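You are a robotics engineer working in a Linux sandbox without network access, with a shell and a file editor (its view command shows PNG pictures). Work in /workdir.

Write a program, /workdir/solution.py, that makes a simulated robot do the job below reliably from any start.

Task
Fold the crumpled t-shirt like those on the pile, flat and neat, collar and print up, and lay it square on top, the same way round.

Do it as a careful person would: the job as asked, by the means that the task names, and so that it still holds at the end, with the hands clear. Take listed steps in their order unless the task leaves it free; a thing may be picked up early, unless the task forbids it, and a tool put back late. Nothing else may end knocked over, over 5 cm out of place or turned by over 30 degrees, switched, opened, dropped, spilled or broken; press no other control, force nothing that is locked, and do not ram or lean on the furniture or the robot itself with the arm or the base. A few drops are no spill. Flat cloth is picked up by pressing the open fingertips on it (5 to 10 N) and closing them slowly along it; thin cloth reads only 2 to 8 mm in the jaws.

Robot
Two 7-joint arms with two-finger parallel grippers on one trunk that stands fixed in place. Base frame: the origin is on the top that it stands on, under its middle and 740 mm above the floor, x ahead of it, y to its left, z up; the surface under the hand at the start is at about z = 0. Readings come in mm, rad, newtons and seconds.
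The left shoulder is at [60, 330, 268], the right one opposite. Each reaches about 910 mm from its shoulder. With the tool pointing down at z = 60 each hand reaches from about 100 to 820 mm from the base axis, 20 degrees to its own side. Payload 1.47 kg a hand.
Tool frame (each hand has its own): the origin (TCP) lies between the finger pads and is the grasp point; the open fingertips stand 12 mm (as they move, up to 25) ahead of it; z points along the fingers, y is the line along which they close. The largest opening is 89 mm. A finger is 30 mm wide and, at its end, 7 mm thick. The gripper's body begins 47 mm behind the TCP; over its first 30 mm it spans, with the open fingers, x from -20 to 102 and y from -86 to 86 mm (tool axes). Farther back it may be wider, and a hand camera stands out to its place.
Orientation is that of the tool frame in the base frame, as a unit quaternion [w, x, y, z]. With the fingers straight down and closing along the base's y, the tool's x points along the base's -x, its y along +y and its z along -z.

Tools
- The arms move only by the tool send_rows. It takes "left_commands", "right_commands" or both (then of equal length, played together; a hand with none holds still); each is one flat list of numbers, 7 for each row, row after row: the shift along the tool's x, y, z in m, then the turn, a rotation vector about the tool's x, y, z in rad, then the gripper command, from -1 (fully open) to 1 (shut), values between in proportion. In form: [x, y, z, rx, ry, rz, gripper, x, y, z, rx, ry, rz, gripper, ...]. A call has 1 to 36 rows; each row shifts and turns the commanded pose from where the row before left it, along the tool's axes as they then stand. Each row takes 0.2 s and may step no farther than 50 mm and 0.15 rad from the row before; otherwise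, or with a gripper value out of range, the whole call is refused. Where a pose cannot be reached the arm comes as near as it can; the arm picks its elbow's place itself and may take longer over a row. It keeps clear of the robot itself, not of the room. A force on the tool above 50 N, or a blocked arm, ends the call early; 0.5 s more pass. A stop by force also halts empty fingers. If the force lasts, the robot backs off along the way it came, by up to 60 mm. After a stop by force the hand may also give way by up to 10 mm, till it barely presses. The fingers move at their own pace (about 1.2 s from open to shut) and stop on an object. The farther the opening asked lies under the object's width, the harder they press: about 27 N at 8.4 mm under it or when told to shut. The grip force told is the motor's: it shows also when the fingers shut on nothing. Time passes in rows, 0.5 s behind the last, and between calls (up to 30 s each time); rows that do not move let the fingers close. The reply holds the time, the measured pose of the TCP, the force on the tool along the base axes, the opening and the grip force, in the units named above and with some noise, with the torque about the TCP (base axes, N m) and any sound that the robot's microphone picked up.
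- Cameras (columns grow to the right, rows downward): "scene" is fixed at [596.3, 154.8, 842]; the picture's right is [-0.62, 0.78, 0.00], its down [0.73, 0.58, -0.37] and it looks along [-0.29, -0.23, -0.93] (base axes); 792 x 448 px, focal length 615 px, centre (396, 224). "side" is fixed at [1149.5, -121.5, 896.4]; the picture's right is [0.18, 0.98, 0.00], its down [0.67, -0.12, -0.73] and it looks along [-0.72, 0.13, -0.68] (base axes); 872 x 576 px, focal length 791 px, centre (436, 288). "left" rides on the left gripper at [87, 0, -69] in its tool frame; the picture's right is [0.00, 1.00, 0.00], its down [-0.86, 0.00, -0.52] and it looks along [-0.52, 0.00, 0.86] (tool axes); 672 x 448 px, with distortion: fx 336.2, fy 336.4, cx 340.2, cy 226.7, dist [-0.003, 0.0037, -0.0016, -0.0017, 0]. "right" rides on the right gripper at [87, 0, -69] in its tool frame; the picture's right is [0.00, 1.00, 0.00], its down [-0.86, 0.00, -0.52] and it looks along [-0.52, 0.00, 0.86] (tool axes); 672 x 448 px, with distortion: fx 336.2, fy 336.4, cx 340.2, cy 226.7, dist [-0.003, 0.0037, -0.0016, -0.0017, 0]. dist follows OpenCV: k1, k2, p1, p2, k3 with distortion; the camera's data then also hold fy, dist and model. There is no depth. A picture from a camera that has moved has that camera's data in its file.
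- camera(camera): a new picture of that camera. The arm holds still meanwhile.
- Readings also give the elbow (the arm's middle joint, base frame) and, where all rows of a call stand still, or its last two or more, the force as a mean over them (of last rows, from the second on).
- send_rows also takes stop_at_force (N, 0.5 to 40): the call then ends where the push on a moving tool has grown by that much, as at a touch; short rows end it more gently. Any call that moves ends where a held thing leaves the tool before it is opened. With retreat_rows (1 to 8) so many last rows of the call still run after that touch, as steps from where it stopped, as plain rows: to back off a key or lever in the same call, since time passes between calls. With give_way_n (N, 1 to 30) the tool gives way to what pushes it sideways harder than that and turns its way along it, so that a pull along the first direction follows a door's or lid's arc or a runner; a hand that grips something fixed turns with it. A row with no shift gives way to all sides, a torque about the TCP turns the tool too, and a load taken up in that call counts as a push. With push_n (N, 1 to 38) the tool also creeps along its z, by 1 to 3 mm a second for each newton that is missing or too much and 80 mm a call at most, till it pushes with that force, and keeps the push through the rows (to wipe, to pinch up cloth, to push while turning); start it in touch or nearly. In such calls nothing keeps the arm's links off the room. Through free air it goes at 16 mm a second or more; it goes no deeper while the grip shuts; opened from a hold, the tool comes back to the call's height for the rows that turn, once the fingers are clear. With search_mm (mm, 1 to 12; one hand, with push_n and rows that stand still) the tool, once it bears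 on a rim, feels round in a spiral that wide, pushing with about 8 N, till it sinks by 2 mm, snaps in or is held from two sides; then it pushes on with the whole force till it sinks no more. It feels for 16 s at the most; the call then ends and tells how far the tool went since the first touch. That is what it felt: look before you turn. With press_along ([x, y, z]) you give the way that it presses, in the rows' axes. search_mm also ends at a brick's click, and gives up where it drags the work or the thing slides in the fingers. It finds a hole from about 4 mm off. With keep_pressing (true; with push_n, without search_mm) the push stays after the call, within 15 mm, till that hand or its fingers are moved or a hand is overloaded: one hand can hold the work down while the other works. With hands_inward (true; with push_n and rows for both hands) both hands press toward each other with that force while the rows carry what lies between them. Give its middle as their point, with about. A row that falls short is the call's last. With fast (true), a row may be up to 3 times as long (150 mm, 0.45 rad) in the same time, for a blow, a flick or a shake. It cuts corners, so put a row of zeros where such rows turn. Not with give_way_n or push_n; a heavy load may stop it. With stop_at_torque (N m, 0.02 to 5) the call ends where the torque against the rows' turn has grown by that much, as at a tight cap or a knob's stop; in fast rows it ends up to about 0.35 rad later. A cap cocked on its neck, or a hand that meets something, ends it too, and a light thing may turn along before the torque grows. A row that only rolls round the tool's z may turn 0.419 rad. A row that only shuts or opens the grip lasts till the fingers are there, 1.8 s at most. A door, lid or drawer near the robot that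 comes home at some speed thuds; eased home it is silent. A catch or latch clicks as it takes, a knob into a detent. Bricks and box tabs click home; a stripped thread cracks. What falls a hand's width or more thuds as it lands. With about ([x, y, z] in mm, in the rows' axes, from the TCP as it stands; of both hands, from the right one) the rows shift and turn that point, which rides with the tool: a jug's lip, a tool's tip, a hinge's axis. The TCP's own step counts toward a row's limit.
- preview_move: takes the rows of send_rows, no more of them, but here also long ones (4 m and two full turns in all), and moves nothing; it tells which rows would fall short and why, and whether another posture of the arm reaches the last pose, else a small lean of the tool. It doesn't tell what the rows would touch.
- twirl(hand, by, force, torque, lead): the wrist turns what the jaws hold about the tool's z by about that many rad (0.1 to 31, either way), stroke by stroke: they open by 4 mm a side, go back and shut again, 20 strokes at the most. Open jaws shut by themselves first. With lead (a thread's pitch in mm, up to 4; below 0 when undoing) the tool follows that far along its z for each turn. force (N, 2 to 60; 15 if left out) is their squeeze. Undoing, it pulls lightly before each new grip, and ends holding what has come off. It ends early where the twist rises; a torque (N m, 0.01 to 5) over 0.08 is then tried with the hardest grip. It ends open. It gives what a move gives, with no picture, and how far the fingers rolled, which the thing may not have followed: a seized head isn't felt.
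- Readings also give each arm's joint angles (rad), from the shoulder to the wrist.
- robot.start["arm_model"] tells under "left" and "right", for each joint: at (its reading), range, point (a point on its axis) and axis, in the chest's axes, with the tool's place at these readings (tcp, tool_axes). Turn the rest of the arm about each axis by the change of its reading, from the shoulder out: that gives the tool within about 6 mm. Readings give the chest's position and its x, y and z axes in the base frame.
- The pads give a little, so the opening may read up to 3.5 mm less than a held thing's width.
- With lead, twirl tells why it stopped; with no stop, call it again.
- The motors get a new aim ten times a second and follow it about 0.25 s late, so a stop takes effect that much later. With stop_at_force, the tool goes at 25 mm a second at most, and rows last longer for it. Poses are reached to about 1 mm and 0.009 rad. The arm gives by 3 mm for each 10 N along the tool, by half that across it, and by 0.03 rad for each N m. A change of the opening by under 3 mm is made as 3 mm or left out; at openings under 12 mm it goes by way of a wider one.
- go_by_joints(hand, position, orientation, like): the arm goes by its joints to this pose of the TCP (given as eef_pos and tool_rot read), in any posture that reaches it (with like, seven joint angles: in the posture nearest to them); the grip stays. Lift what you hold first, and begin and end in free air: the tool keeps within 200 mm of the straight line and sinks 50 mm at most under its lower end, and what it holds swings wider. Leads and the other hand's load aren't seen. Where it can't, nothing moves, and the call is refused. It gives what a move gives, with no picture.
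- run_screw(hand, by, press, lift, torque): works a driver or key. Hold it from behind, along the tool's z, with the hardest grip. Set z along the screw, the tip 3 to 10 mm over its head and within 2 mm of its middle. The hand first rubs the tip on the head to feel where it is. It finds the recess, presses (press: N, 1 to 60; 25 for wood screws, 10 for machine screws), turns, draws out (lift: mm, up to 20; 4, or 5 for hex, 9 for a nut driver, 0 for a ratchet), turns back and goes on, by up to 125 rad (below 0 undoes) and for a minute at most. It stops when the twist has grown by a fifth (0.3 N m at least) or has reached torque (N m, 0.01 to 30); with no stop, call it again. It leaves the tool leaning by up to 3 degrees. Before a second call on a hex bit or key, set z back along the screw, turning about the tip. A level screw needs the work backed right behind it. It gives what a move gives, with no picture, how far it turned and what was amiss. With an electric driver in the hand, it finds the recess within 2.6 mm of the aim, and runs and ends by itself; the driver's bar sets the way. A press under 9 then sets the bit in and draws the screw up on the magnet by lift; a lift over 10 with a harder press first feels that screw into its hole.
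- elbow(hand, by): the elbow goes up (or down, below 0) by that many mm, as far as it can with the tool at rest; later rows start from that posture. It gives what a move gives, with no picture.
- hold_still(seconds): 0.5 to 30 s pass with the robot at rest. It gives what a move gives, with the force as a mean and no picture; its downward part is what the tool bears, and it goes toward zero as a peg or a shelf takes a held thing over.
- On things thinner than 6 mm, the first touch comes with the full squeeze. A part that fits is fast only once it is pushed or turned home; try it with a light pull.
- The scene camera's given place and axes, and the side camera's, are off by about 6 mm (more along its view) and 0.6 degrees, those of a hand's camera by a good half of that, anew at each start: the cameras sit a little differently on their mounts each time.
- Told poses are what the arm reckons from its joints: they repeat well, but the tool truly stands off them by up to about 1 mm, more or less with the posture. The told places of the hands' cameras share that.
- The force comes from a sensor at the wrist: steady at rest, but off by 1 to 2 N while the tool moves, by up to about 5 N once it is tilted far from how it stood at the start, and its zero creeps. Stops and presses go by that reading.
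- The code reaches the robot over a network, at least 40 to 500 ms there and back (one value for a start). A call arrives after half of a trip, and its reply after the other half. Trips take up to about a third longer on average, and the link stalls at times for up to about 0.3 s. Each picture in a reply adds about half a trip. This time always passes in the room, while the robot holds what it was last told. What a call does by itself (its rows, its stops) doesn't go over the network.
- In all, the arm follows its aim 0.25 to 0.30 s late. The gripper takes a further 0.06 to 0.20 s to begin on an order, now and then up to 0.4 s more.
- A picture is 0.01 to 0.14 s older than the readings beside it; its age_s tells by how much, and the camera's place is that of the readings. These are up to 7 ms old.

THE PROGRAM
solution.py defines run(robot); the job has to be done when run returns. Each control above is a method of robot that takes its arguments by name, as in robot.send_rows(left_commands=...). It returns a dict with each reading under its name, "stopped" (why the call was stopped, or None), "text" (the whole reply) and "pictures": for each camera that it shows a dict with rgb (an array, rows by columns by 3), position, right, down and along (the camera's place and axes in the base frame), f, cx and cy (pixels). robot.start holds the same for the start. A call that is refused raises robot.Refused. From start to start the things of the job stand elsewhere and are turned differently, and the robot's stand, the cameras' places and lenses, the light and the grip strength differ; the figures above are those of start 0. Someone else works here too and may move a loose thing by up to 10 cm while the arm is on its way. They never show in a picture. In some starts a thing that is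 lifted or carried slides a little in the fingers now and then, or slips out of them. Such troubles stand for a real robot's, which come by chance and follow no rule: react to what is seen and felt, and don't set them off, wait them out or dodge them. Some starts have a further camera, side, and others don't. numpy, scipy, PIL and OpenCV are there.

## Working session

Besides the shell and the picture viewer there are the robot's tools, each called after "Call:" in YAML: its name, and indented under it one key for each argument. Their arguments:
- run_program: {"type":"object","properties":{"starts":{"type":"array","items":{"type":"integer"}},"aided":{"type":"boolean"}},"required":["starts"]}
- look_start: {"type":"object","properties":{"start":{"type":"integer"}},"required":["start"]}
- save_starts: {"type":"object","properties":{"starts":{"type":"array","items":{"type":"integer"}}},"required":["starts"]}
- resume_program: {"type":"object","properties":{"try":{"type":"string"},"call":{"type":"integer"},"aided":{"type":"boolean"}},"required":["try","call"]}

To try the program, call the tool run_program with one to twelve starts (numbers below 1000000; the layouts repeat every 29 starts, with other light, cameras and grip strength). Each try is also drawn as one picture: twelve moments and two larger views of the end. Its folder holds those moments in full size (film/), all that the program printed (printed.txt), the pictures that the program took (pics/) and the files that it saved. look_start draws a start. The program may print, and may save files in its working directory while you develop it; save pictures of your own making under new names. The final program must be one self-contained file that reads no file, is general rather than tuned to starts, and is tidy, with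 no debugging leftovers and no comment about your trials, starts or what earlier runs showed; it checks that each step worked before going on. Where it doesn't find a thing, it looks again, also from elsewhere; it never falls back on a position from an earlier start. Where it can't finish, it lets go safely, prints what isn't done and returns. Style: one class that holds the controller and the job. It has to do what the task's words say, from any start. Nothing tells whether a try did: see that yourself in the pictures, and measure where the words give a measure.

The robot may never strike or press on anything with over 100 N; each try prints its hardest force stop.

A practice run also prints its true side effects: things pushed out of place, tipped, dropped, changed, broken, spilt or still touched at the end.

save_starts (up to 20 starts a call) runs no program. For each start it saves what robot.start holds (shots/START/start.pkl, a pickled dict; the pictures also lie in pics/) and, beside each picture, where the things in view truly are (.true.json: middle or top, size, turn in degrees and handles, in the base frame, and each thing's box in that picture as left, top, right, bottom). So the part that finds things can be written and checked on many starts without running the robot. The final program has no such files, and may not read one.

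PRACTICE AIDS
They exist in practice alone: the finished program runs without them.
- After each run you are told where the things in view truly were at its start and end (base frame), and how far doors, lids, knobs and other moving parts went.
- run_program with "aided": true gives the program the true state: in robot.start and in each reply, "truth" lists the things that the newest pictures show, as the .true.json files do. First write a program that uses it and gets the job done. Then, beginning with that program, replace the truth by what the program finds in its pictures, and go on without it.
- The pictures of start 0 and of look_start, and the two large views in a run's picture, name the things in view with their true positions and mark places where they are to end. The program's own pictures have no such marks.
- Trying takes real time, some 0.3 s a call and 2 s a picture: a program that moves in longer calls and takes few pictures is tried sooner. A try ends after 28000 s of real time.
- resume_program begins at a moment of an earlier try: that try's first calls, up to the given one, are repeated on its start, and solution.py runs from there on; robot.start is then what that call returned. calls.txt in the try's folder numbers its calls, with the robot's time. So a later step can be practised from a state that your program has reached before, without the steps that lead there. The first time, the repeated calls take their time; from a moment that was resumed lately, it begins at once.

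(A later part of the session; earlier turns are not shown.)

```bash
cd /workdir/w; cat dev.py; echo ------; cat var.py; echo ------; cat kin_open.py; echo ------; cat kin_test.py; echo -----; cat build.sh mk.sh ed.py
```

```text
# ======================= development wrapper =======================
import time, traceback, functools, os
MOCK = "MOCK" in os.environ
P = {}


def R(x):
    if isinstance(x, dict): return {k[0] if k in HANDS else k: R(v) for k, v in x.items()}
    if isinstance(x, (list, tuple)): return [R(v) for v in x]
    if isinstance(x, np.ndarray): return R(x.tolist())
    if isinstance(x, complex): return f"{azimuth(x):.1f}deg" if abs(abs(x) - 1) < 1e-6 else (round(x.real), round(x.imag))
    if isinstance(x, float): return round(float(x), 1)
    return x


class Dev(ShirtFolder):
    def __init__(self, robot):
        super().__init__(robot)
        self.file, self.t0, self.calls, self.stage, self.top = open("log.txt", "a"), time.time(), 0, "", None
        self.has_side = "side" in robot.start["pictures"] or getattr(robot, "has_side", False)

    def log(self, *a):
        print(f"[{self.calls}] t={self.now['clock']:.0f} w={time.time()-self.t0:.0f}", *a, file=self.file, flush=True)

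    def call(self, name, **kw):
        if self.now["clock"] > P.get("limit", 1e9): raise TimeoutError("dev limit")
        try:
            reply = super().call(name, **kw)
        finally:
            self.calls += 1
        if name != "camera":
            self.log("    ", name[:4], (reply["stopped"] or "")[:70], *[f"|{h[0]} {np.round(self.state(h)).astype(int).tolist()} w={self.width(h)} F={reply[h+'_ft_force']} q={np.round(reply[h+'_joint angles'],1).tolist()}" for h in HANDS])
            for line in reply.get("text", "").split("\n"):
                if any(k in line for k in ("reach", "sound", "short", "slip")): self.log("    !", line[:300])
        for t in reply.get("truth", []):
            if "folded" in t["name"] and name == "camera" and self.stage in ("draw_pile", "slide_pile", "inspect", "test"):
                self.log("   pile", {k: v for k, v in t.items() if k not in ("box",)})
            if "work" in t["name"] and name == "camera":
                self.log("   truth", np.round(t["own_corners"]).astype(int).tolist(), np.round(t["neck"]).astype(int).tolist(), {k: v for k, v in t.items() if k not in ("own_corners", "neck", "name", "box")})
        return reply

    def snap(self, tag):
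        if self.has_side and not MOCK and P.get("snaps", True):
            try: self.call("camera", camera="side"); self.log("SIDE", self.stage, tag)
            except RuntimeError: self.has_side = False

    def view(self, hands=HANDS):
        super().view(hands)
        G = patch(-50, 1000, -650, 750, 2.0)[::-1, ::-1]
        top, best = np.zeros(G.shape + (3,), np.float32), np.full(G.shape, 1e9)
        z = {"draw_pile": 40, "test": 40, "inspect": 55, "return_pile": 55, "slide_pile": 45, "take_back": 55}.get(self.stage, 6)
        for h, v in zip(hands, self.views):
            u, w, _ = self.project(v, solid(G, z)); u, w = u.astype("f"), w.astype("f")
            rgb = cv2.remap(v["rgb"].astype("f") / self.white[h], u, w, cv2.INTER_LINEAR)
            d = abs(G - flat(v["position"])) + 1e4 * (cv2.remap(v["clear"], u, w, cv2.INTER_NEAREST) < 0.5) + 1e5 * (rgb.max(2) == 0)
            rgb[d > 1e4] *= 0.6
            top[d < best], best = rgb[d < best], np.minimum(d, best)
        self.top = np.clip(np.maximum(top[..., ::-1], 0) ** 0.8 * 235, 0, 255).astype(np.uint8).copy()
        self.name = f"v{self.calls:03d}_{self.stage}.jpg"
        if self.pile: self.line(world(self.pile, PILE_MIDDLE + np.array([180 + 140j, 180 - 140j, -180 - 140j, -180 + 140j, 180 + 140j])), (0, 200, 0))
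        if self.brink: self.line(world(self.brink, np.array([-1500j, 1500j])), (0, 200, 200))
        self.mark([])

    @staticmethod
    def px(p): return int(round((750 - p.imag) / 2)), int(round((1000 - p.real) / 2))

    def line(self, pts, colour):
        for a, b in zip(pts[:-1], pts[1:]): cv2.line(self.top, self.px(a), self.px(b), colour, 1)

    def mark(self, points, colour=(0, 0, 255)):
        if self.top is not None:
            for p in points: cv2.circle(self.top, self.px(p), 2, colour, -1)
            cv2.imwrite(self.name, self.top, [cv2.IMWRITE_JPEG_QUALITY, 92])

    def pinch(self, places, *a, **k):
        self.log("PINCH", R(places), R(a), R(k)); self.mark(places.values())
        result = super().pinch(places, *a, **k)
        if MOCK: self.log("   HELD", {h: np.round(self.robot.cloth.uv[p[0]]).astype(int).tolist() for h, p in self.robot.cloth.pins.items()})
        return result

    def effort(self, places, z):
        return super().effort(places, z) + 150 * (self.stage == "take_lobe" and bool(P.get("left_first")) and "right" in places)

    def move(self, paths, *a, **k):
        t = self.tracks(paths, 47.0); gap = self.gap(*np.broadcast_arrays(*(t.get(h, self.state(h)[None]) for h in HANDS))).min()
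        if gap < 20: self.log("GAP", round(gap))
        super().move(paths, *a, **k)

    def detour(self, starts, goals):
        t = time.process_time(); ways = super().detour(starts, goals)
        if max(map(len, ways.values())) > 1: self.log("DETOUR", R(ways), round(time.process_time() - t, 2))
        return ways

    def squared(self, frame, *a):
        try: result = super().squared(frame, *a)
        except RuntimeError as e:
            self.log("IGNORED", e); result = frame, FOLD
        self.log("   SQUARED", R(result))
        return result

    def carry(self, ways, **k):
        super().carry(ways, **k)
        if k.get("rest"): self.snap("hang")

    def release(self, hands, *a, **k):
        if self.stage in ("tuck", "stack"): self.snap("laid")
        super().release(hands, *a, **k)


def traced(name):
    def method(self, *a, **k):
        result = getattr(super(Dev, self), name)(*a, **k)
        self.log("  ", name.upper(), R(result))
        return result
    setattr(Dev, name, method)


def staged(name):
    def method(self, *a, **k):
        outer, self.stage = self.stage, name; self.log("=====", name)
        if MOCK: self.robot.single = name not in ("tuck", "stack")
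        try:
            result = getattr(ShirtFolder, name)(self, *a, **k)
        except TROUBLE as e:
            self.log("FAILED", e if isinstance(e, RuntimeError) else traceback.format_exc()); self.snap("failed")
            raise
        if name == "slide_pile": self.stage = outer
        if name in ("draw_pile", "return_pile"): self.snap("end")
        if name == "inspect": self.snap("end")
        return result
    setattr(Dev, name, method)


for _n in ("prints", "border", "end", "stretch", "find_pile", "find_hem", "headroom", "lobe", "nook", "bay"): traced(_n)
for _n in ("survey", "take_lobe", "take_back", "take_lowest", "take_below", "slide_pile", "lay_out", "halve", "tuck", "draw_pile", "return_pile", "inspect", "recover"): staged(_n)
_plan = ShirtFolder.plan
def _logged_plan(self, *a):
    r = _plan(self, *a); self.log("   PLAN", R(r))
    import pickle
    self.__dict__.setdefault("plans", []).append((self.stage, a[3] if len(a) > 3 else self.pile, self.brink, *a[:2], [a[2]], r)); pickle.dump(self.plans, open("plans.pkl", "wb"))
    return r
Dev.plan = _logged_plan


def run(robot):
    x = Dev(robot)
    key = round(robot.start["pictures"]["scene"]["position"][0]) if "scene" in robot.start["pictures"] else 0
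    P.update(VARIANTS.get(key, {}))
    globals().update({k: v for k, v in P.items() if k.isupper()})
    x.log("variant", key, P)
    print("variant", VARIANTS.get(key, {}))
    try:
        MAIN(x)
    except Exception:
        x.log(traceback.format_exc()); print(traceback.format_exc())
    print("clock", x.now["clock"], "stage", x.stage)
------

KEY = {0: 596, 1: 342, 2: 458, 3: 722, 4: 419, 5: 586, 6: 533, 7: 372, 8: 610, 9: 188, 10: 456, 11: 441, 12: 319, 13: 218, 14: 593, 16: 520, 17: 663, 18: 165, 19: 469,
       20: 470, 21: 573, 22: 616, 23: 557, 24: 414, 25: 647, 26: 623, 27: 608, 28: 532, 29: 558, 42: 549, 46: 556, 52: 590, 58: 655, 81: 572}
VARIANTS = {}
def vary(starts, **k):
    for n in starts: VARIANTS.setdefault(KEY[n], {}).update(k)
P["limit"] = 350
MAIN = lambda x: x.work()

vary([13], left_first=1)
------
"""kinematics only: opening on all layouts"""
import sys,os,numpy as np
src=open('kin_test.py').read(); exec(src[:src.index("for n in map")])
class O(K):
    def plan(s,*a):
        c,f=ShirtFolder.plan(s,*a); s.costs.setdefault(s.stage,[]).append(round(c)); s.last=f; return c,f
    def take_lobe(s):
        h=s.first; s.make_way(h); s.pinch({h:complex(*s.robot.L['heap'])+100*unit(-135)},45); return h
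    def outline(s,near,*a,**k): return near+np.array([0,1j,1])
    def end(s,points,way): return points[0]+(way*40 if s.stage.startswith('low') else 0)+s.rng.normal(0,25)+1j*s.rng.normal(0,35), azimuth(-way)+s.rng.normal(0,20)
    def stretch(s,limit,pull):
        span=s.spans.pop(0) if s.spans else 440; m,a,_=s.pair(); s.carry([(m,a,span,s.tip('left')[2],0j)],slack=80); return span
    def find_hem(s,frame,least): return frame if s.span==630 else None
    def take_below(s,free,span): s.span=span; s.stage=f'{span}{free[0]}'; return super().take_below(free,span)
    def take_lowest(s,h): s.stage='low'+h[0]; super().take_lowest(h)
    def take_corners(s,hem,order): s.pinch({h:world(hem,-32+212*side) for h,side in zip(order,(1j,-1j))},azimuth(hem[1])+90)
    def top_print(s):
        super().top_print(); return s.pile
    def detour(s,a,b):
        w=super().detour(a,b); s.det+=max(map(len,w.values()))>1; return w
for n in map(int,sys.argv[1:]):
  for first,spans in (('right',[712,630]),('right',[712,510,630]),('left',[712,630])):
    n_=n; r=Robot(n); x=O(r); L=r.L; x.gaps={}; x.shorts=[]; x.costs={}; x.first=first; x.spans=list(spans); x.rng=np.random.default_rng(n); x.det=0
    d=unit(L['yaw']+90); x.pile=(complex(*L['pile'])-41*d,d); v=complex(*r.v); x.brink=(v*L['edge'],v)
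    pl=patch(300,440,-100,100,10.0); x.middle=pl.flat[np.argmin(x.trespass(pl)+0.3*abs(pl-400))]
    ro=local(x.brink,0j); x.leeway=max(ROOM-abs(ro.real)-abs(ro.imag-local(x.brink,world(x.pile,40)).imag),0)
    for h in HANDS: x.unwind(h)
    err=''
    try:
        x.stage='first'; x.open_out(); t=r.t
        for st in ('lay_out','halve','draw_pile','tuck','return_pile') if os.environ.get('ALL') and spans==[712,630] and first=='right' else (): x.stage=st; x.stretch=lambda *a:K.stretch(x,*a); getattr(x,st)()
    except RuntimeError as e: err=f'FAILED {x.stage} {e}'
    print(n,first[0],round(x.leeway),'t',round(r.t),'det',x.det,'gap',min(x.gaps.values()),{k:min(c) for k,c in x.costs.items()},err,x.shorts[:2],flush=True)
------
"""kinematics only: lay_out .. stack on all layouts"""
import sys,os,numpy as np
src=open('mock.py').read(); exec(src[:src.index("if __name__")] if "if __name__" in src else src)
Cloth.step=lambda *a:None
Robot.render=lambda s,c:{}
exec(open('main.py').read())
for kv in os.environ.get('PV','').split(): k,v=kv.split('='); globals()[k]=float(v)
class K(ShirtFolder):
    stage='';
    def holds(s,h): return s.grip[h]==0
    def width(s,h): return 6.
    def view(s,*a): pass
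    def find_pile(s,*a): return True
    def find_shirt(s,z): s.look(world(s.shirt,20)); return s.shirt
    def prints(s,near,*a): return [s.pile] if near==s.pile[0] else [(near,s.last[1])]
    def plan(s,*a):
        c,s.last=super().plan(*a); s.costs.setdefault(s.stage,[]).append(round(c)); return c,s.last
    def squared(s,f,*a): return f,-140.
    def border(s,f,st,w,g,*a,**k): return g,1,0
    def edge(s,f,st,w,g,*a,**k): return g if g!=COLLAR else 210
    def stretch(s,limit,pull):
        span={'lay_out':440,'halve':475}.get(s.stage,limit/1.04); m,a,_=s.pair(); s.carry([(m,a,span,s.tip('left')[2],0j)],slack=80); return span
    def move(s,paths,*a,**k):
        t=s.tracks(paths,47.0); B=np.broadcast_arrays(*(t.get(h,s.state(h)[None]) for h in HANDS)); G=s.gap(*B); g=G.min()
        if g<15: print(n_,'  LOW',s.stage,sys._getframe(1).f_code.co_name,sys._getframe(2).f_code.co_name,round(g),G.argmin(),'/',len(G),[np.round(b[G.argmin()]).astype(int).tolist() for b in B])
        s.gaps[s.stage]=min(s.gaps.get(s.stage,999),round(g)); n=len(s.robot.short)
        try: super().move(paths,*a,**k)
        finally:
            if len(s.robot.short)>n: s.shorts.append((s.stage,s.robot.short[n][:40].strip(),[np.round(s.state(h)).astype(int).tolist() for h in HANDS]))
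    def hoist(s,*a):
        s.took=[np.round(s.state(h)).astype(int).tolist()[3:] for h in HANDS],round(s.pair()[1]); super().hoist(*a)
    def release(s,hands,*a,**k):
        if s.stage=='tuck': s.landed=[np.round(s.state(h)).astype(int).tolist() for h in HANDS]
        super().release(hands,*a,**k)
for n in map(int,sys.argv[1:]):
    n_=n; r=Robot(n); x=K(r); L=r.L; x.gaps={}; x.shorts=[]; x.costs={}; x.landed=None
    d=unit(L['yaw']+90); x.pile=(complex(*L['pile'])-41*d,d); v=complex(*r.v); x.brink=(v*L['edge'],v)
    pl=patch(300,440,-100,100,10.0); x.middle=pl.flat[np.argmin(x.trespass(pl)+0.3*abs(pl-400))]
    for h in HANDS: x.unwind(h)
    err=''
    try:
        for st in ('lay_out','halve','draw_pile','tuck','return_pile'): x.stage=st; x.grip=dict.fromkeys(HANDS,0) if st=='lay_out' else x.grip; getattr(x,st)()
    except RuntimeError as e: err=f'FAILED {st} {e}'
    print(n,'gaps',list(x.gaps.values()),'cost',[min(c) for c in x.costs.values()],getattr(x,'took',0),x.landed,err,x.shorts[:3],flush=True)
-----
#!/bin/bash
cd /workdir/w; python3 - <<'P'
m=open('main.py').read(); m=m[:m.rindex('def run(robot)')]
open('../solution.py','w').write(m+open('dev.py').read()+open('var.py').read())
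P
#!/bin/bash
cd /workdir/w; ./build.sh
echo "$@" | tr ' ' '\n' | OMP_NUM_THREADS=1 OPENBLAS_NUM_THREADS=1 xargs -P 2 -I{} sh -c 'python3 mock.py ../solution.py {} 2>&1 | grep -v "^variant" | tr "\n" " " | cut -c1-700; echo'
m=open('/workdir/w/main.py').read()
def rep(a,b,cnt=1):
    global m
    assert m.count(a)>=1,a
    assert cnt==0 or m.count(a)==cnt,(m.count(a),a)
    m=m.replace(a,b)
def cut(start,end,new):
    global m
    i=m.index(start); j=m.index(end,i)
    m=m[:i]+new+m[j:]
def save(): open('/workdir/w/main.py','w').write(m)
```

```bash
cd /workdir/w; sed -n 330,720p main.py
```

```text
        """The state with the wrist unwound and the fingers tilted away from the shoulder."""
        bearing = self.bearing(hand, place)
        return stance(place, z, bearing, lean * unit(bearing))

    def berth(self, hand):
        """Where a hand waits."""
        return flat(self.shoulder[hand]) + 330 * unit(15 if hand == "left" else -15)

    def waiting(self, hand):
        return self.upright(hand, self.berth(hand), 470, 31)

    def make_way(self, hand):
        """Send the other hand to wait, so that this one can work alone. If it holds the shirt, it keeps it over the table."""
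        idle = other(hand)
        self.travel({idle: [self.nook(idle, self.berth(idle), 720) if self.holds(idle) else self.waiting(idle)]}, slack=80)

    def pair(self):
        """The middle between the hands, the azimuth from the right to the left one and their distance."""
        left, right = flat(self.tip("left")), flat(self.tip("right"))
        return (left + right) / 2, 90 + wrap(azimuth(left - right) - 90), abs(left - right)

    @staticmethod
    def apart(places, distance):
        """The shifts that bring the hands from these places to at least this distance from each other."""
        middle = np.mean(list(places.values()))
        return {h: unit(azimuth(place - middle)) * max(distance / 2 - abs(place - middle), 0) * (len(places) - 1)
                for h, place in places.items()}

    def splay(self, angle, span):
        """The leans of both hands that keep their bodies and cameras apart when their holds are close."""
        inward = np.array([-1, 1])
        facing = inward * unit(np.array([self.state(h)[3] for h in HANDS]) - self.pair()[1]).real
        return inward * unit(angle) * np.clip((210 - span) / 3, 0, 28) * (0.65 + 0.35 * facing)

    def carry(self, ways, **options):
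        """Move both hands as one, through (middle, azimuth, distance, z, lean); the last two may be given per hand."""
        last = [*self.pair(), np.array([self.tip(h)[2] for h in HANDS]), ways[0][4]]
        twist = {h: self.state(h)[3] - last[1] for h in HANDS}
        paths = {h: [] for h in HANDS}
        for way in ways:
            count = int(abs(way[1] - last[1]) // 18) + 1
            for t in np.linspace(0, 1, count + 1)[1:]:
                middle, angle, span, heights, leans = (a + (b - a) * t for a, b in zip(last, way))
                for h, side, z, lean in np.broadcast(HANDS, (0.5, -0.5), heights, leans + self.splay(angle, span)):
                    place = middle + unit(angle) * span * side
                    bearing = self.bearing(h, place)
                    paths[h].append(stance(place, z, bearing + np.clip(angle + twist[h] - bearing, -155, 155), lean))
            last = way
        self.move(paths, **options)

    # ------------------------------------------------------------------ pinching

    def stances(self, hand, place, floor, ridge, goal, turn):
        """Costs and states for pinching up a ridge of this azimuth, which is then turned and brought to the goal."""
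        heading, skew, lean = (grid.ravel() for grid in np.meshgrid(
            [ridge, ridge + 180], [0, -20, 20, -40, 40], [-15, -8, 0, 10, 20, 30, 38, 45, 52]))
        bearing = self.bearing(hand, place)
        heading = bearing + wrap(heading + skew - bearing)
        states = stance(place, floor, heading, lean * unit(heading))
        roll = np.maximum(abs(heading - bearing), abs(heading + turn - self.bearing(hand, goal)))
        cost = 2 * abs(skew) + abs(lean) + 3 * self.strain(hand, states) + 0.1 * roll + 4 * np.maximum(roll - 150, 0)
        arrival = self.reachable(hand, stance(goal, PILE_TOP, heading + turn))
        return cost + np.maximum(self.depth(arrival, 34) - 20, 0), states

    def pinch(self, places, ridge, goals=None, opening=42.0, force=7.0, thickness=6.0, least=0.0):
        """Press the open fingertips on the cloth at these places and close them along it; tell where they hold it.

        A hand that gets less than `least` mm of cloth tries again, a little farther in."""
        goals = goals or places
        turn = 0.0
        if len(places) == 2:
            turn = np.diff([wrap(azimuth(p["left"] - p["right"]) - 90) for p in (places, goals)])[0]
        costs, states = {}, {}
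        for h in HANDS:
            costs[h], states[h] = np.zeros(1), self.state(h)[None]
            if h in places:
                floor = PILE_TOP * (self.on_pile(places[h]) > -25)
                cost, options = self.stances(h, places[h], floor, ridge, goals[h], turn)
                if len(places) == 2:
                    cost -= 15 * (unit(options[:, 3]) / unit(azimuth(places[h] - places[other(h)]))).real
                best = np.argsort(cost)[:24]
                costs[h], states[h] = cost[best], options[best]
        i, j = np.indices((len(costs["left"]), len(costs["right"]))).reshape(2, -1)
        gap = self.clearance(states["left"][i], states["right"][j])
        k = np.argmin(costs["left"][i] + costs["right"][j] + 0.3 * np.maximum(90 - gap, 0) + 5 * np.maximum(25 - gap, 0))
        todo, places = {h: states[h][index[k]] for h, index in zip(HANDS, (i, j)) if h in places}, dict(places)
        for attempt in range(3):
            wide = min(opening + 12 * attempt, OPEN)
            self.grip.update(dict.fromkeys(todo, wide))
            shifts = self.apart({h: places[h] for h in todo}, 250)
            self.travel({h: [state + stance(shift, thickness + self.depth(state[None], wide)[0] + rise, 0)
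                             for shift, rise in ((shifts[h], 65), (0j, 10))] for h, state in todo.items()})
            closing = [wide] * 5 + list(np.linspace(wide, 12, 1 + int((wide - 12) / 9.9))[1:]) + [0]
            if len(todo) == 2 and all(norm(state[4:]) < 12 for state in todo.values()):
                self.fingers(todo, closing, push_n=force + attempt)
            else:
                for h in todo:
                    self.fingers([h], closing, push_n=force + attempt, press_along=self.axes(h).inv().apply(-UP).tolist())
            todo = {h: state for h, state in todo.items() if not self.holds(h) or self.width(h) < least * (attempt == 0)}
            if not todo:
                return places
            self.fingers(todo, [wide])
            for h in todo:
                inward = 12 * unit(azimuth(places[other(h)] - places[h]) if len(places) == 2 else ridge)
                todo[h], places[h] = todo[h] + stance(inward, 0, 0), places[h] + inward
        raise RuntimeError("a pinch stays empty")

    def release(self, hands, sweep=0j, opening=34.0):
        """Let go, brush the pinched ridge over by sweep, and rise."""
        self.fingers(hands, [opening])
        ends = {h: self.state(h) + stance(sweep, 2, 0) for h in hands}
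        shifts = self.apart({h: flat(end) for h, end in ends.items()}, 230)
        self.move({h: [end, end + stance(0.1 * sweep, 30, 0), end * [1, 1, 1, 1, 0.6, 0.6] + stance(shifts[h], 90, 0)]
                   for h, end in ends.items()}, slack=80)

    def stretch(self, limit, pull):
        """Draw the hands apart until the cloth between them is taut."""
        middle, angle, _ = self.pair()
        self.carry([(middle, angle, limit, self.tip("left")[2], 0j)], step=25, stop_at_force=pull, slack=80)
        return self.pair()[2]

    # ------------------------------------------------------------------ seeing

    @staticmethod
    def project(picture, points):
        """Columns, rows and depths of points in a picture."""
        d = points - np.asarray(picture["position"])
        depth = np.maximum(d @ np.asarray(picture["along"]), 1e-3)
        x, y = (np.clip(d @ np.asarray(picture[axis]) / depth, -3, 3) for axis in ("right", "down"))
        k1, k2, p1, p2, k3 = picture.get("dist", (0,) * 5)
        r2 = np.minimum(x * x + y * y, 4)
        s = 1 + k1 * r2 + k2 * r2 ** 2 + k3 * r2 ** 3
        x, y = x * s + 2 * p1 * x * y + p2 * (r2 + 2 * x * x), y * s + p1 * (r2 + 2 * y * y) + 2 * p2 * x * y
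        return x * picture["f"] + picture["cx"], y * picture.get("fy", picture["f"]) + picture["cy"], depth

    def study(self, hand, picture):
        """Add layers to a hand's picture: which pixels are not hidden by the robot, and which are cloth."""
        rgb = cv2.GaussianBlur(picture["rgb"].astype(np.float32), (0, 0), 0.7)
        grey = rgb.mean(2)
        rgb /= self.white.setdefault(hand, np.median(rgb[grey >= 0.75 * np.percentile(grey, 98)], 0))
        red, blue = rgb[..., 0], rgb[..., 2]
        hidden = ((rgb.max(2) < 0.42) & (blue < 1.35 * red + 0.02)).astype(np.uint8)
        hidden[:int(0.58 * len(rgb))] = 0
        hidden = cv2.dilate(cv2.morphologyEx(hidden, cv2.MORPH_OPEN, np.ones((5, 5))), np.ones((11, 11)))
        cloth = ndimage.binary_fill_holes(ndimage.binary_opening(blue > 1.45 * red + 0.02, np.ones((2, 2))))
        robot = np.zeros_like(hidden)
        for h in HANDS:
            centres, radii = self.body(h, self.state(h)[None], np.array([self.now[h + "_elbow"]], float))
            count = len(radii) - 8 * (h == hand)
            for u, v, depth, radius in zip(*self.project(picture, centres[0, :count]), radii):
                if depth > 1.2 * radius:
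                    cv2.circle(robot, (int(u), int(v)), int(1.3 * radius * picture["f"] / depth), 1, -1)
        clear = (hidden == 0) & (cloth | (robot == 0))
        layers = dict(clear=clear, cloth=2.0 * cloth - 1, orange=(red - blue > 0.12) & cloth, pale=red)
        return dict(picture, **{name: layer.astype(np.float32) for name, layer in layers.items()})

    def view(self, hands=HANDS):
        self.views = [self.study(h, self.call("camera", camera=h)["pictures"][h]) for h in hands]

    def look(self, place, hands=HANDS, z=435.0):
        """Aim the cameras of free hands at a place and take pictures."""
        back = np.arange(100.0, 460.0, 30.0)
        states = {h: np.tile(self.state(h), (len(back), 1)) for h in HANDS}
        for h in hands:
            aim = place + (150j if h == "left" else -150j) * (len(hands) - 1) - flat(self.shoulder[h])
            out = np.clip(abs(aim) - back, 260, 620)
            lean = 31 + np.degrees(np.arctan2(abs(aim) - 100 - out, z + 125))
            states[h] = self.reachable(h, self.upright(h, flat(self.shoulder[h]) + out * unit(azimuth(aim)), z, lean))
            self.grip[h] = OPEN
        k = np.argmax(np.minimum(self.clearance(states["left"], states["right"]), 70))
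        self.travel({h: [states[h][k]] for h in hands}, rest=1, slack=200)
        for h in hands:
            if self.wound(h) or norm(self.tip(h) - states[h][k, :3]) > 40:
                self.unwind(h)
                self.move({h: [states[h][k]]}, rest=1, slack=200)
        self.view(hands)

    def sample(self, view, layer, places, z):
        u, v, _ = self.project(view, solid(places, z))
        return ndimage.map_coordinates(view[layer], [v, u], order=1)

    def shade(self, layer, places, z):
        """A layer's value at these places, as a mean over the pictures that show them."""
        weights = [self.sample(view, "clear", places, z) for view in self.views]
        total = sum(w * self.sample(view, layer, places, z) for w, view in zip(weights, self.views))
        return total / np.maximum(sum(weights), 0.5)

    def cloth(self, places, height=6.0, floor=0.0, pile=False):
        """1 where cloth of this height lies, -1 where none does, and 0 where the pictures don't tell.

        The pile has the shirt's colour, so unless pile is set, what is seen against it doesn't count."""
        total, weight = 0.0, 0.0
        for view in self.views:
            value = np.minimum(*(self.sample(view, "cloth", places, floor + z) for z in (0, height)))
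            known = self.sample(view, "clear", places, floor + height / 2)
            if not pile:
                eye = view["position"]
                above = places + (flat(eye) - places) * PILE_TOP / eye[2]
                known *= (np.maximum(self.on_pile(places), self.on_pile(above)) < -12) | (value < 0)
                known *= local(self.brink, places).real < 0
            total, weight = total + value * known, weight + known
        return total / np.maximum(weight, 0.5)

    def edge(self, frame, start, way, guess, band=8.0, **options):
        """How far the cloth reaches from a local place along a local way; where that is hidden, about the guess."""
        line = patch(0, guess + 170, -band, band, 2.0)
        total = np.cumsum(self.cloth(world(frame, start + way * line), **options).mean(1))
        before_gap = np.cumsum(np.maximum.accumulate(total) - total > 4) == 0
        level = line[before_gap & (total > total[before_gap].max() - 0.6), 0].real + 1
        return float(level.mean() if np.ptp(level) < 16 else np.clip(guess, level[0], level[-1]))

    def border(self, frame, start, way, guess, offsets, **options):
        """Fit a line to an edge: its distance from start, the turn that squares the frame with it, its roughness."""
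        ends = [self.edge(frame, start + 1j * way * offset, way, guess, **options) for offset in offsets]
        slope, distance = np.polyfit(offsets, ends, 1)
        return distance, unit(-np.degrees(np.arctan(slope))), np.abs(ends - distance - slope * np.array(offsets)).max()

    def outline(self, near, radius, **options):
        """The places that the largest piece of cloth around here covers."""
        places = near + patch(-radius, radius, -radius, radius, 3.0)
        labels, count = ndimage.label(ndimage.binary_opening(self.cloth(places, **options) > 0.3, np.ones((3, 3))))
        if not count:
            raise RuntimeError("the shirt is not in sight")
        return places[labels == 1 + np.argmax(np.bincount(labels.ravel())[1:])]

    @staticmethod
    def extreme(points, way):
        """The point that lies farthest along way."""
        reach = (points * abs(way) / way).real
        tips = points[reach > reach.max() - 7]
        return tips[np.argmin(abs(tips - tips.mean()))]

    def end(self, points, way):
        """Where to pinch the piece of cloth that reaches farthest along way, and the azimuth from its tip inward."""
        tip = self.extreme(points, way)
        inward = azimuth(points[abs(points - tip) < 45].mean() - tip)
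        return tip + 26 * unit(inward), inward

    def prints(self, near, radius, z):
        """The frames of the prints that are seen around a place, the nearest first."""
        places = near + patch(-radius - 110, radius + 110, -radius - 110, radius + 110, 2.5)
        orange = self.shade("orange", places, z)
        labels, count = ndimage.label(ndimage.binary_dilation(orange > 0.3, iterations=5))
        frames = []
        for label in range(1, count + 1):
            points, weights = places[labels == label], orange[labels == label]
            centre = np.average(points, weights=weights)
            across = unit(azimuth(np.average((points - centre) ** 2, weights=weights)) / 2)
            ends = np.percentile(((points[weights > 0.3] - centre) / across).real, [1, 99])
            text = patch(18, 46, -60, 60, 4.0)
            sides = [self.shade("pale", centre + way * text, z).mean() for way in (1j * across, -1j * across)]
            if ends[1] - ends[0] > 125 and abs(sides[0] - sides[1]) > 0.08 and abs(centre - near) < radius:
                frames.append((centre + across * ends.mean(), 1j * across * np.sign(sides[0] - sides[1])))
        return sorted(frames, key=lambda frame: abs(frame[0] - near))

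    def on_pile(self, places, frame=None):
        """How far these places are inside the pile's outline."""
        inner = local(frame or self.pile, places) - PILE_MIDDLE
        return np.minimum(PILE_LENGTH / 2 - abs(inner.real), PILE_WIDTH / 2 - abs(inner.imag))

    def find_pile(self, near, radius):
        """Find the print that has the outline of a folded shirt around it. Tells whether there was one."""
        inner = PILE_MIDDLE + patch(-150, 130, -115, 115, 10.0)
        outer = PILE_MIDDLE + patch(-120, 120, -170, 170, 20.0)[:, [0, -1]]
        for frame in self.prints(near, radius, PILE_TOP):
            inside, outside = (self.cloth(world(frame, part), 0, PILE_TOP, True) for part in (inner, outer))
            if (inside < -0.5).mean() < 0.03 and (inside > 0.5).mean() > 0.5 and (outside < -0.5).mean() > 0.25:
                self.pile = frame
                return True
        return False

    def find_brink(self):
        """Find the table's far edge, the sharpest step from pale to dark beyond the pile's fold. Tells whether there was one."""
        line = patch(100, 480, -900, 900, 4.0)[:, ::6]
        best = []
        for way in -self.pile[1] * unit(np.arange(-30, 31)):
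            places = self.pile[0] + way * line
            pale, clear = self.shade("pale", places, 0), self.shade("clear", places, 0) > 0.9
            table = (self.cloth(places, pile=True) < 0) & clear
            step = np.clip(pale[:-4] - pale[4:], -0.2, 0.2) * table[:-4] * table[4:]
            score = ndimage.uniform_filter1d(step.sum(1), 3)
            best.append((score.max(), self.pile[0] + way * line[score.argmax() + 2, 0].real, way))
        score, *frame = max(best, key=lambda found: found[0])
        if score < 2:
            return False
        self.brink = frame
        return True

    def headroom(self):
        """How far the table is seen to go on past the pile's far side."""
        places = world(self.pile, PILE_MIDDLE - 1j * (PILE_WIDTH / 2 + 50) - patch(-100, 140, 0, 300, 10.0))
        pale = np.median(self.shade("pale", places, 0), 0)
        return 40.0 + 10 * np.cumprod(pale > max(0.8 * pale[:4].max(), 0.5)).sum()

    # ------------------------------------------------------------------ choosing where to work

    def trespass(self, places):
        """How far these places are off the free part of the table."""
        posts = [(0j, 45)] + [(flat(self.shoulder[h]), 63) for h in HANDS]
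        depth = local(self.brink, places).real
        back = min(local(self.brink, post).real for post, _ in posts) - 60
        aside = np.minimum(abs(np.imag(places)) - 440, 400 - np.real(places))
        return np.max([self.on_pile(places), depth, back - depth, aside] + [r - abs(places - post) for post, r in posts], 0)

    def crowding(self, places, weight, bay=None):
        """How bad it is for cloth to lie at these places. Far over the table's edge it must never lie."""
        depth = np.maximum(self.trespass(places), self.on_pile(places, bay))
        return weight * (excess(depth + 35) + 0.02 * excess(depth + 130)) + 0.3 * excess(local(self.brink, places).real - 30)

    def effort(self, places, z):
        """How awkward it is for the hands to be at these places; a hand that has none waits in its berth."""
        cost, arms = 0.0, []
        for h in HANDS:
            base = flat(self.shoulder[h])
            place = np.asarray(places.get(h, self.berth(h)))
            arms.append(base + (place - base)[..., None] * np.linspace(0.3, 1, 5))
            if h in places:
                reach = abs(place - base)
                nearest = np.interp(z, (0, 20, 450, 620, 720), (225, 190, 150, 150, 290))
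                cost = cost + excess(reach - 690) + excess(nearest - reach) + excess(150 - abs(arms[-1]).min(-1))
                cost = cost + 0.2 * (z < 200) * excess(local(self.brink, place).real + 60) + excess(100 + 0.12 * z - place.real)
                cost = cost + excess(np.minimum(abs(place.imag) - 420, 430 - place.real)) * (z < 200)
        return cost + excess(210 - abs(arms[0][..., None] - arms[1][..., None, :]).min((-1, -2)))

    def plan(self, cloth, moments, then, bay=None):
        """The cost and the frame of the best site for a drape.

        cloth: (local place, weight) of what is to lie on the free table. moments: (hands' local places, z) on the
        way. then: the hands' local places for the next pinch. bay: where the pile is to stand by then."""
        def cost(frame):
            def at(places):
                return {h: world(frame, place) for h, place in places.items()}
            room = sum(self.crowding(world(frame, place), weight, bay) for place, weight in cloth)
            way = sum(self.effort(at(places), z) for places, z in moments) / len(moments)
            return room + 2 * way + self.effort(at(then), 0) + 0.005 * abs(frame[0] - here)

        here = self.pair()[0]
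        origins, ways = patch(60, 780, -420, 420, 30.0), unit(np.arange(0, 360, 10))
        for _ in range(2):
            origins, ways = (grid.ravel() for grid in np.meshgrid(origins, ways))
            costs = cost((origins, ways))
            frame = origins[costs.argmin()], ways[costs.argmin()]
            origins, ways = frame[0] + patch(-30, 30, -30, 30, 6.0), frame[1] * unit(np.arange(-10, 11, 2))
        return costs.min(), frame

    def nook(self, hand, wish, z, clear_of=(), shun=np.inf):
        """The state near the wish in which a hand is at ease: over the table and away from the place to shun, or else
        clear of these states of the other hand."""
        places = wish + patch(-300, 300, -300, 300, 20.0).ravel()
        states = self.upright(hand, places, z)
        cost = 0.1 * abs(places - wish) + self.effort({hand: places}, z)
        cost += excess(200 - abs((places + flat(self.tip(hand))) / 2 - flat(self.shoulder[hand])))
        if not clear_of:
            cost += self.crowding(places, 0.1) + 0.3 * excess(local(self.brink, places).real + 90) + excess(215 - abs(places - shun))
        for busy in clear_of:
            arms = {hand: self.reachable(hand, states), other(hand): self.reachable(other(hand), busy)}
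            cost += excess(70 - self.gap(arms["left"], arms["right"])) + 0.2 * excess(280 - abs(places - flat(busy)))
        return states[cost.argmin()]

    @staticmethod
    def moments(holds, way, path):
        """The hands' local places and heights along a path of (offset along way from the holds, z)."""
        return [({h: place + way * offset for h, place in holds.items()}, z) for offset, z in path]

    @staticmethod
    def drape_path(hang, drag, floor=0.0):
        """The path on which hanging cloth of this length comes to lie straight behind the hands."""
        return [(-hang - drag - 10, floor + hang + 35), (30 - 0.6 * (hang + drag), floor + 0.6 * hang), (-35, floor + 70)]

    # ------------------------------------------------------------------ draping

    def hoist(self, z, shift=0j):
        middle, angle, span = self.pair()
        self.carry([(middle + shift, angle, span, z, 0j)], slack=60)

    def landing(self, places, floor, back, splay):
        """The heights and the lean with which the hands set their holds down, pointing back along the cloth if they can."""
        leans = back * np.array([28, 20, 10, 0])
        cost, states, heights = -2 * abs(leans), [], []
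        for h, place, aside in zip(HANDS, places, splay):
            z = max(floor, PILE_TOP * (self.on_pile(place) > -40))
            states.append(self.reachable(h, stance(place, z, self.state(h)[3], leans + aside)))
            heights.append(z + 8 + self.depth(states[-1], 34))
            cost += 3 * self.strain(h, states[-1]) + heights[-1]
        k = np.argmin(cost + 2 * np.maximum(40 - self.clearance(*states), 0))
        return np.array(heights)[:, k], leans[k]

    def drape(self, frame, holds, way, path, span, floor=None, step=40.0, gaze=0.0):
        """Bring the hanging shirt over the start of the path and run along it.

        With a floor, the holds are set down on it. With gaze, each hand ends tilted so far back along the cloth."""
```

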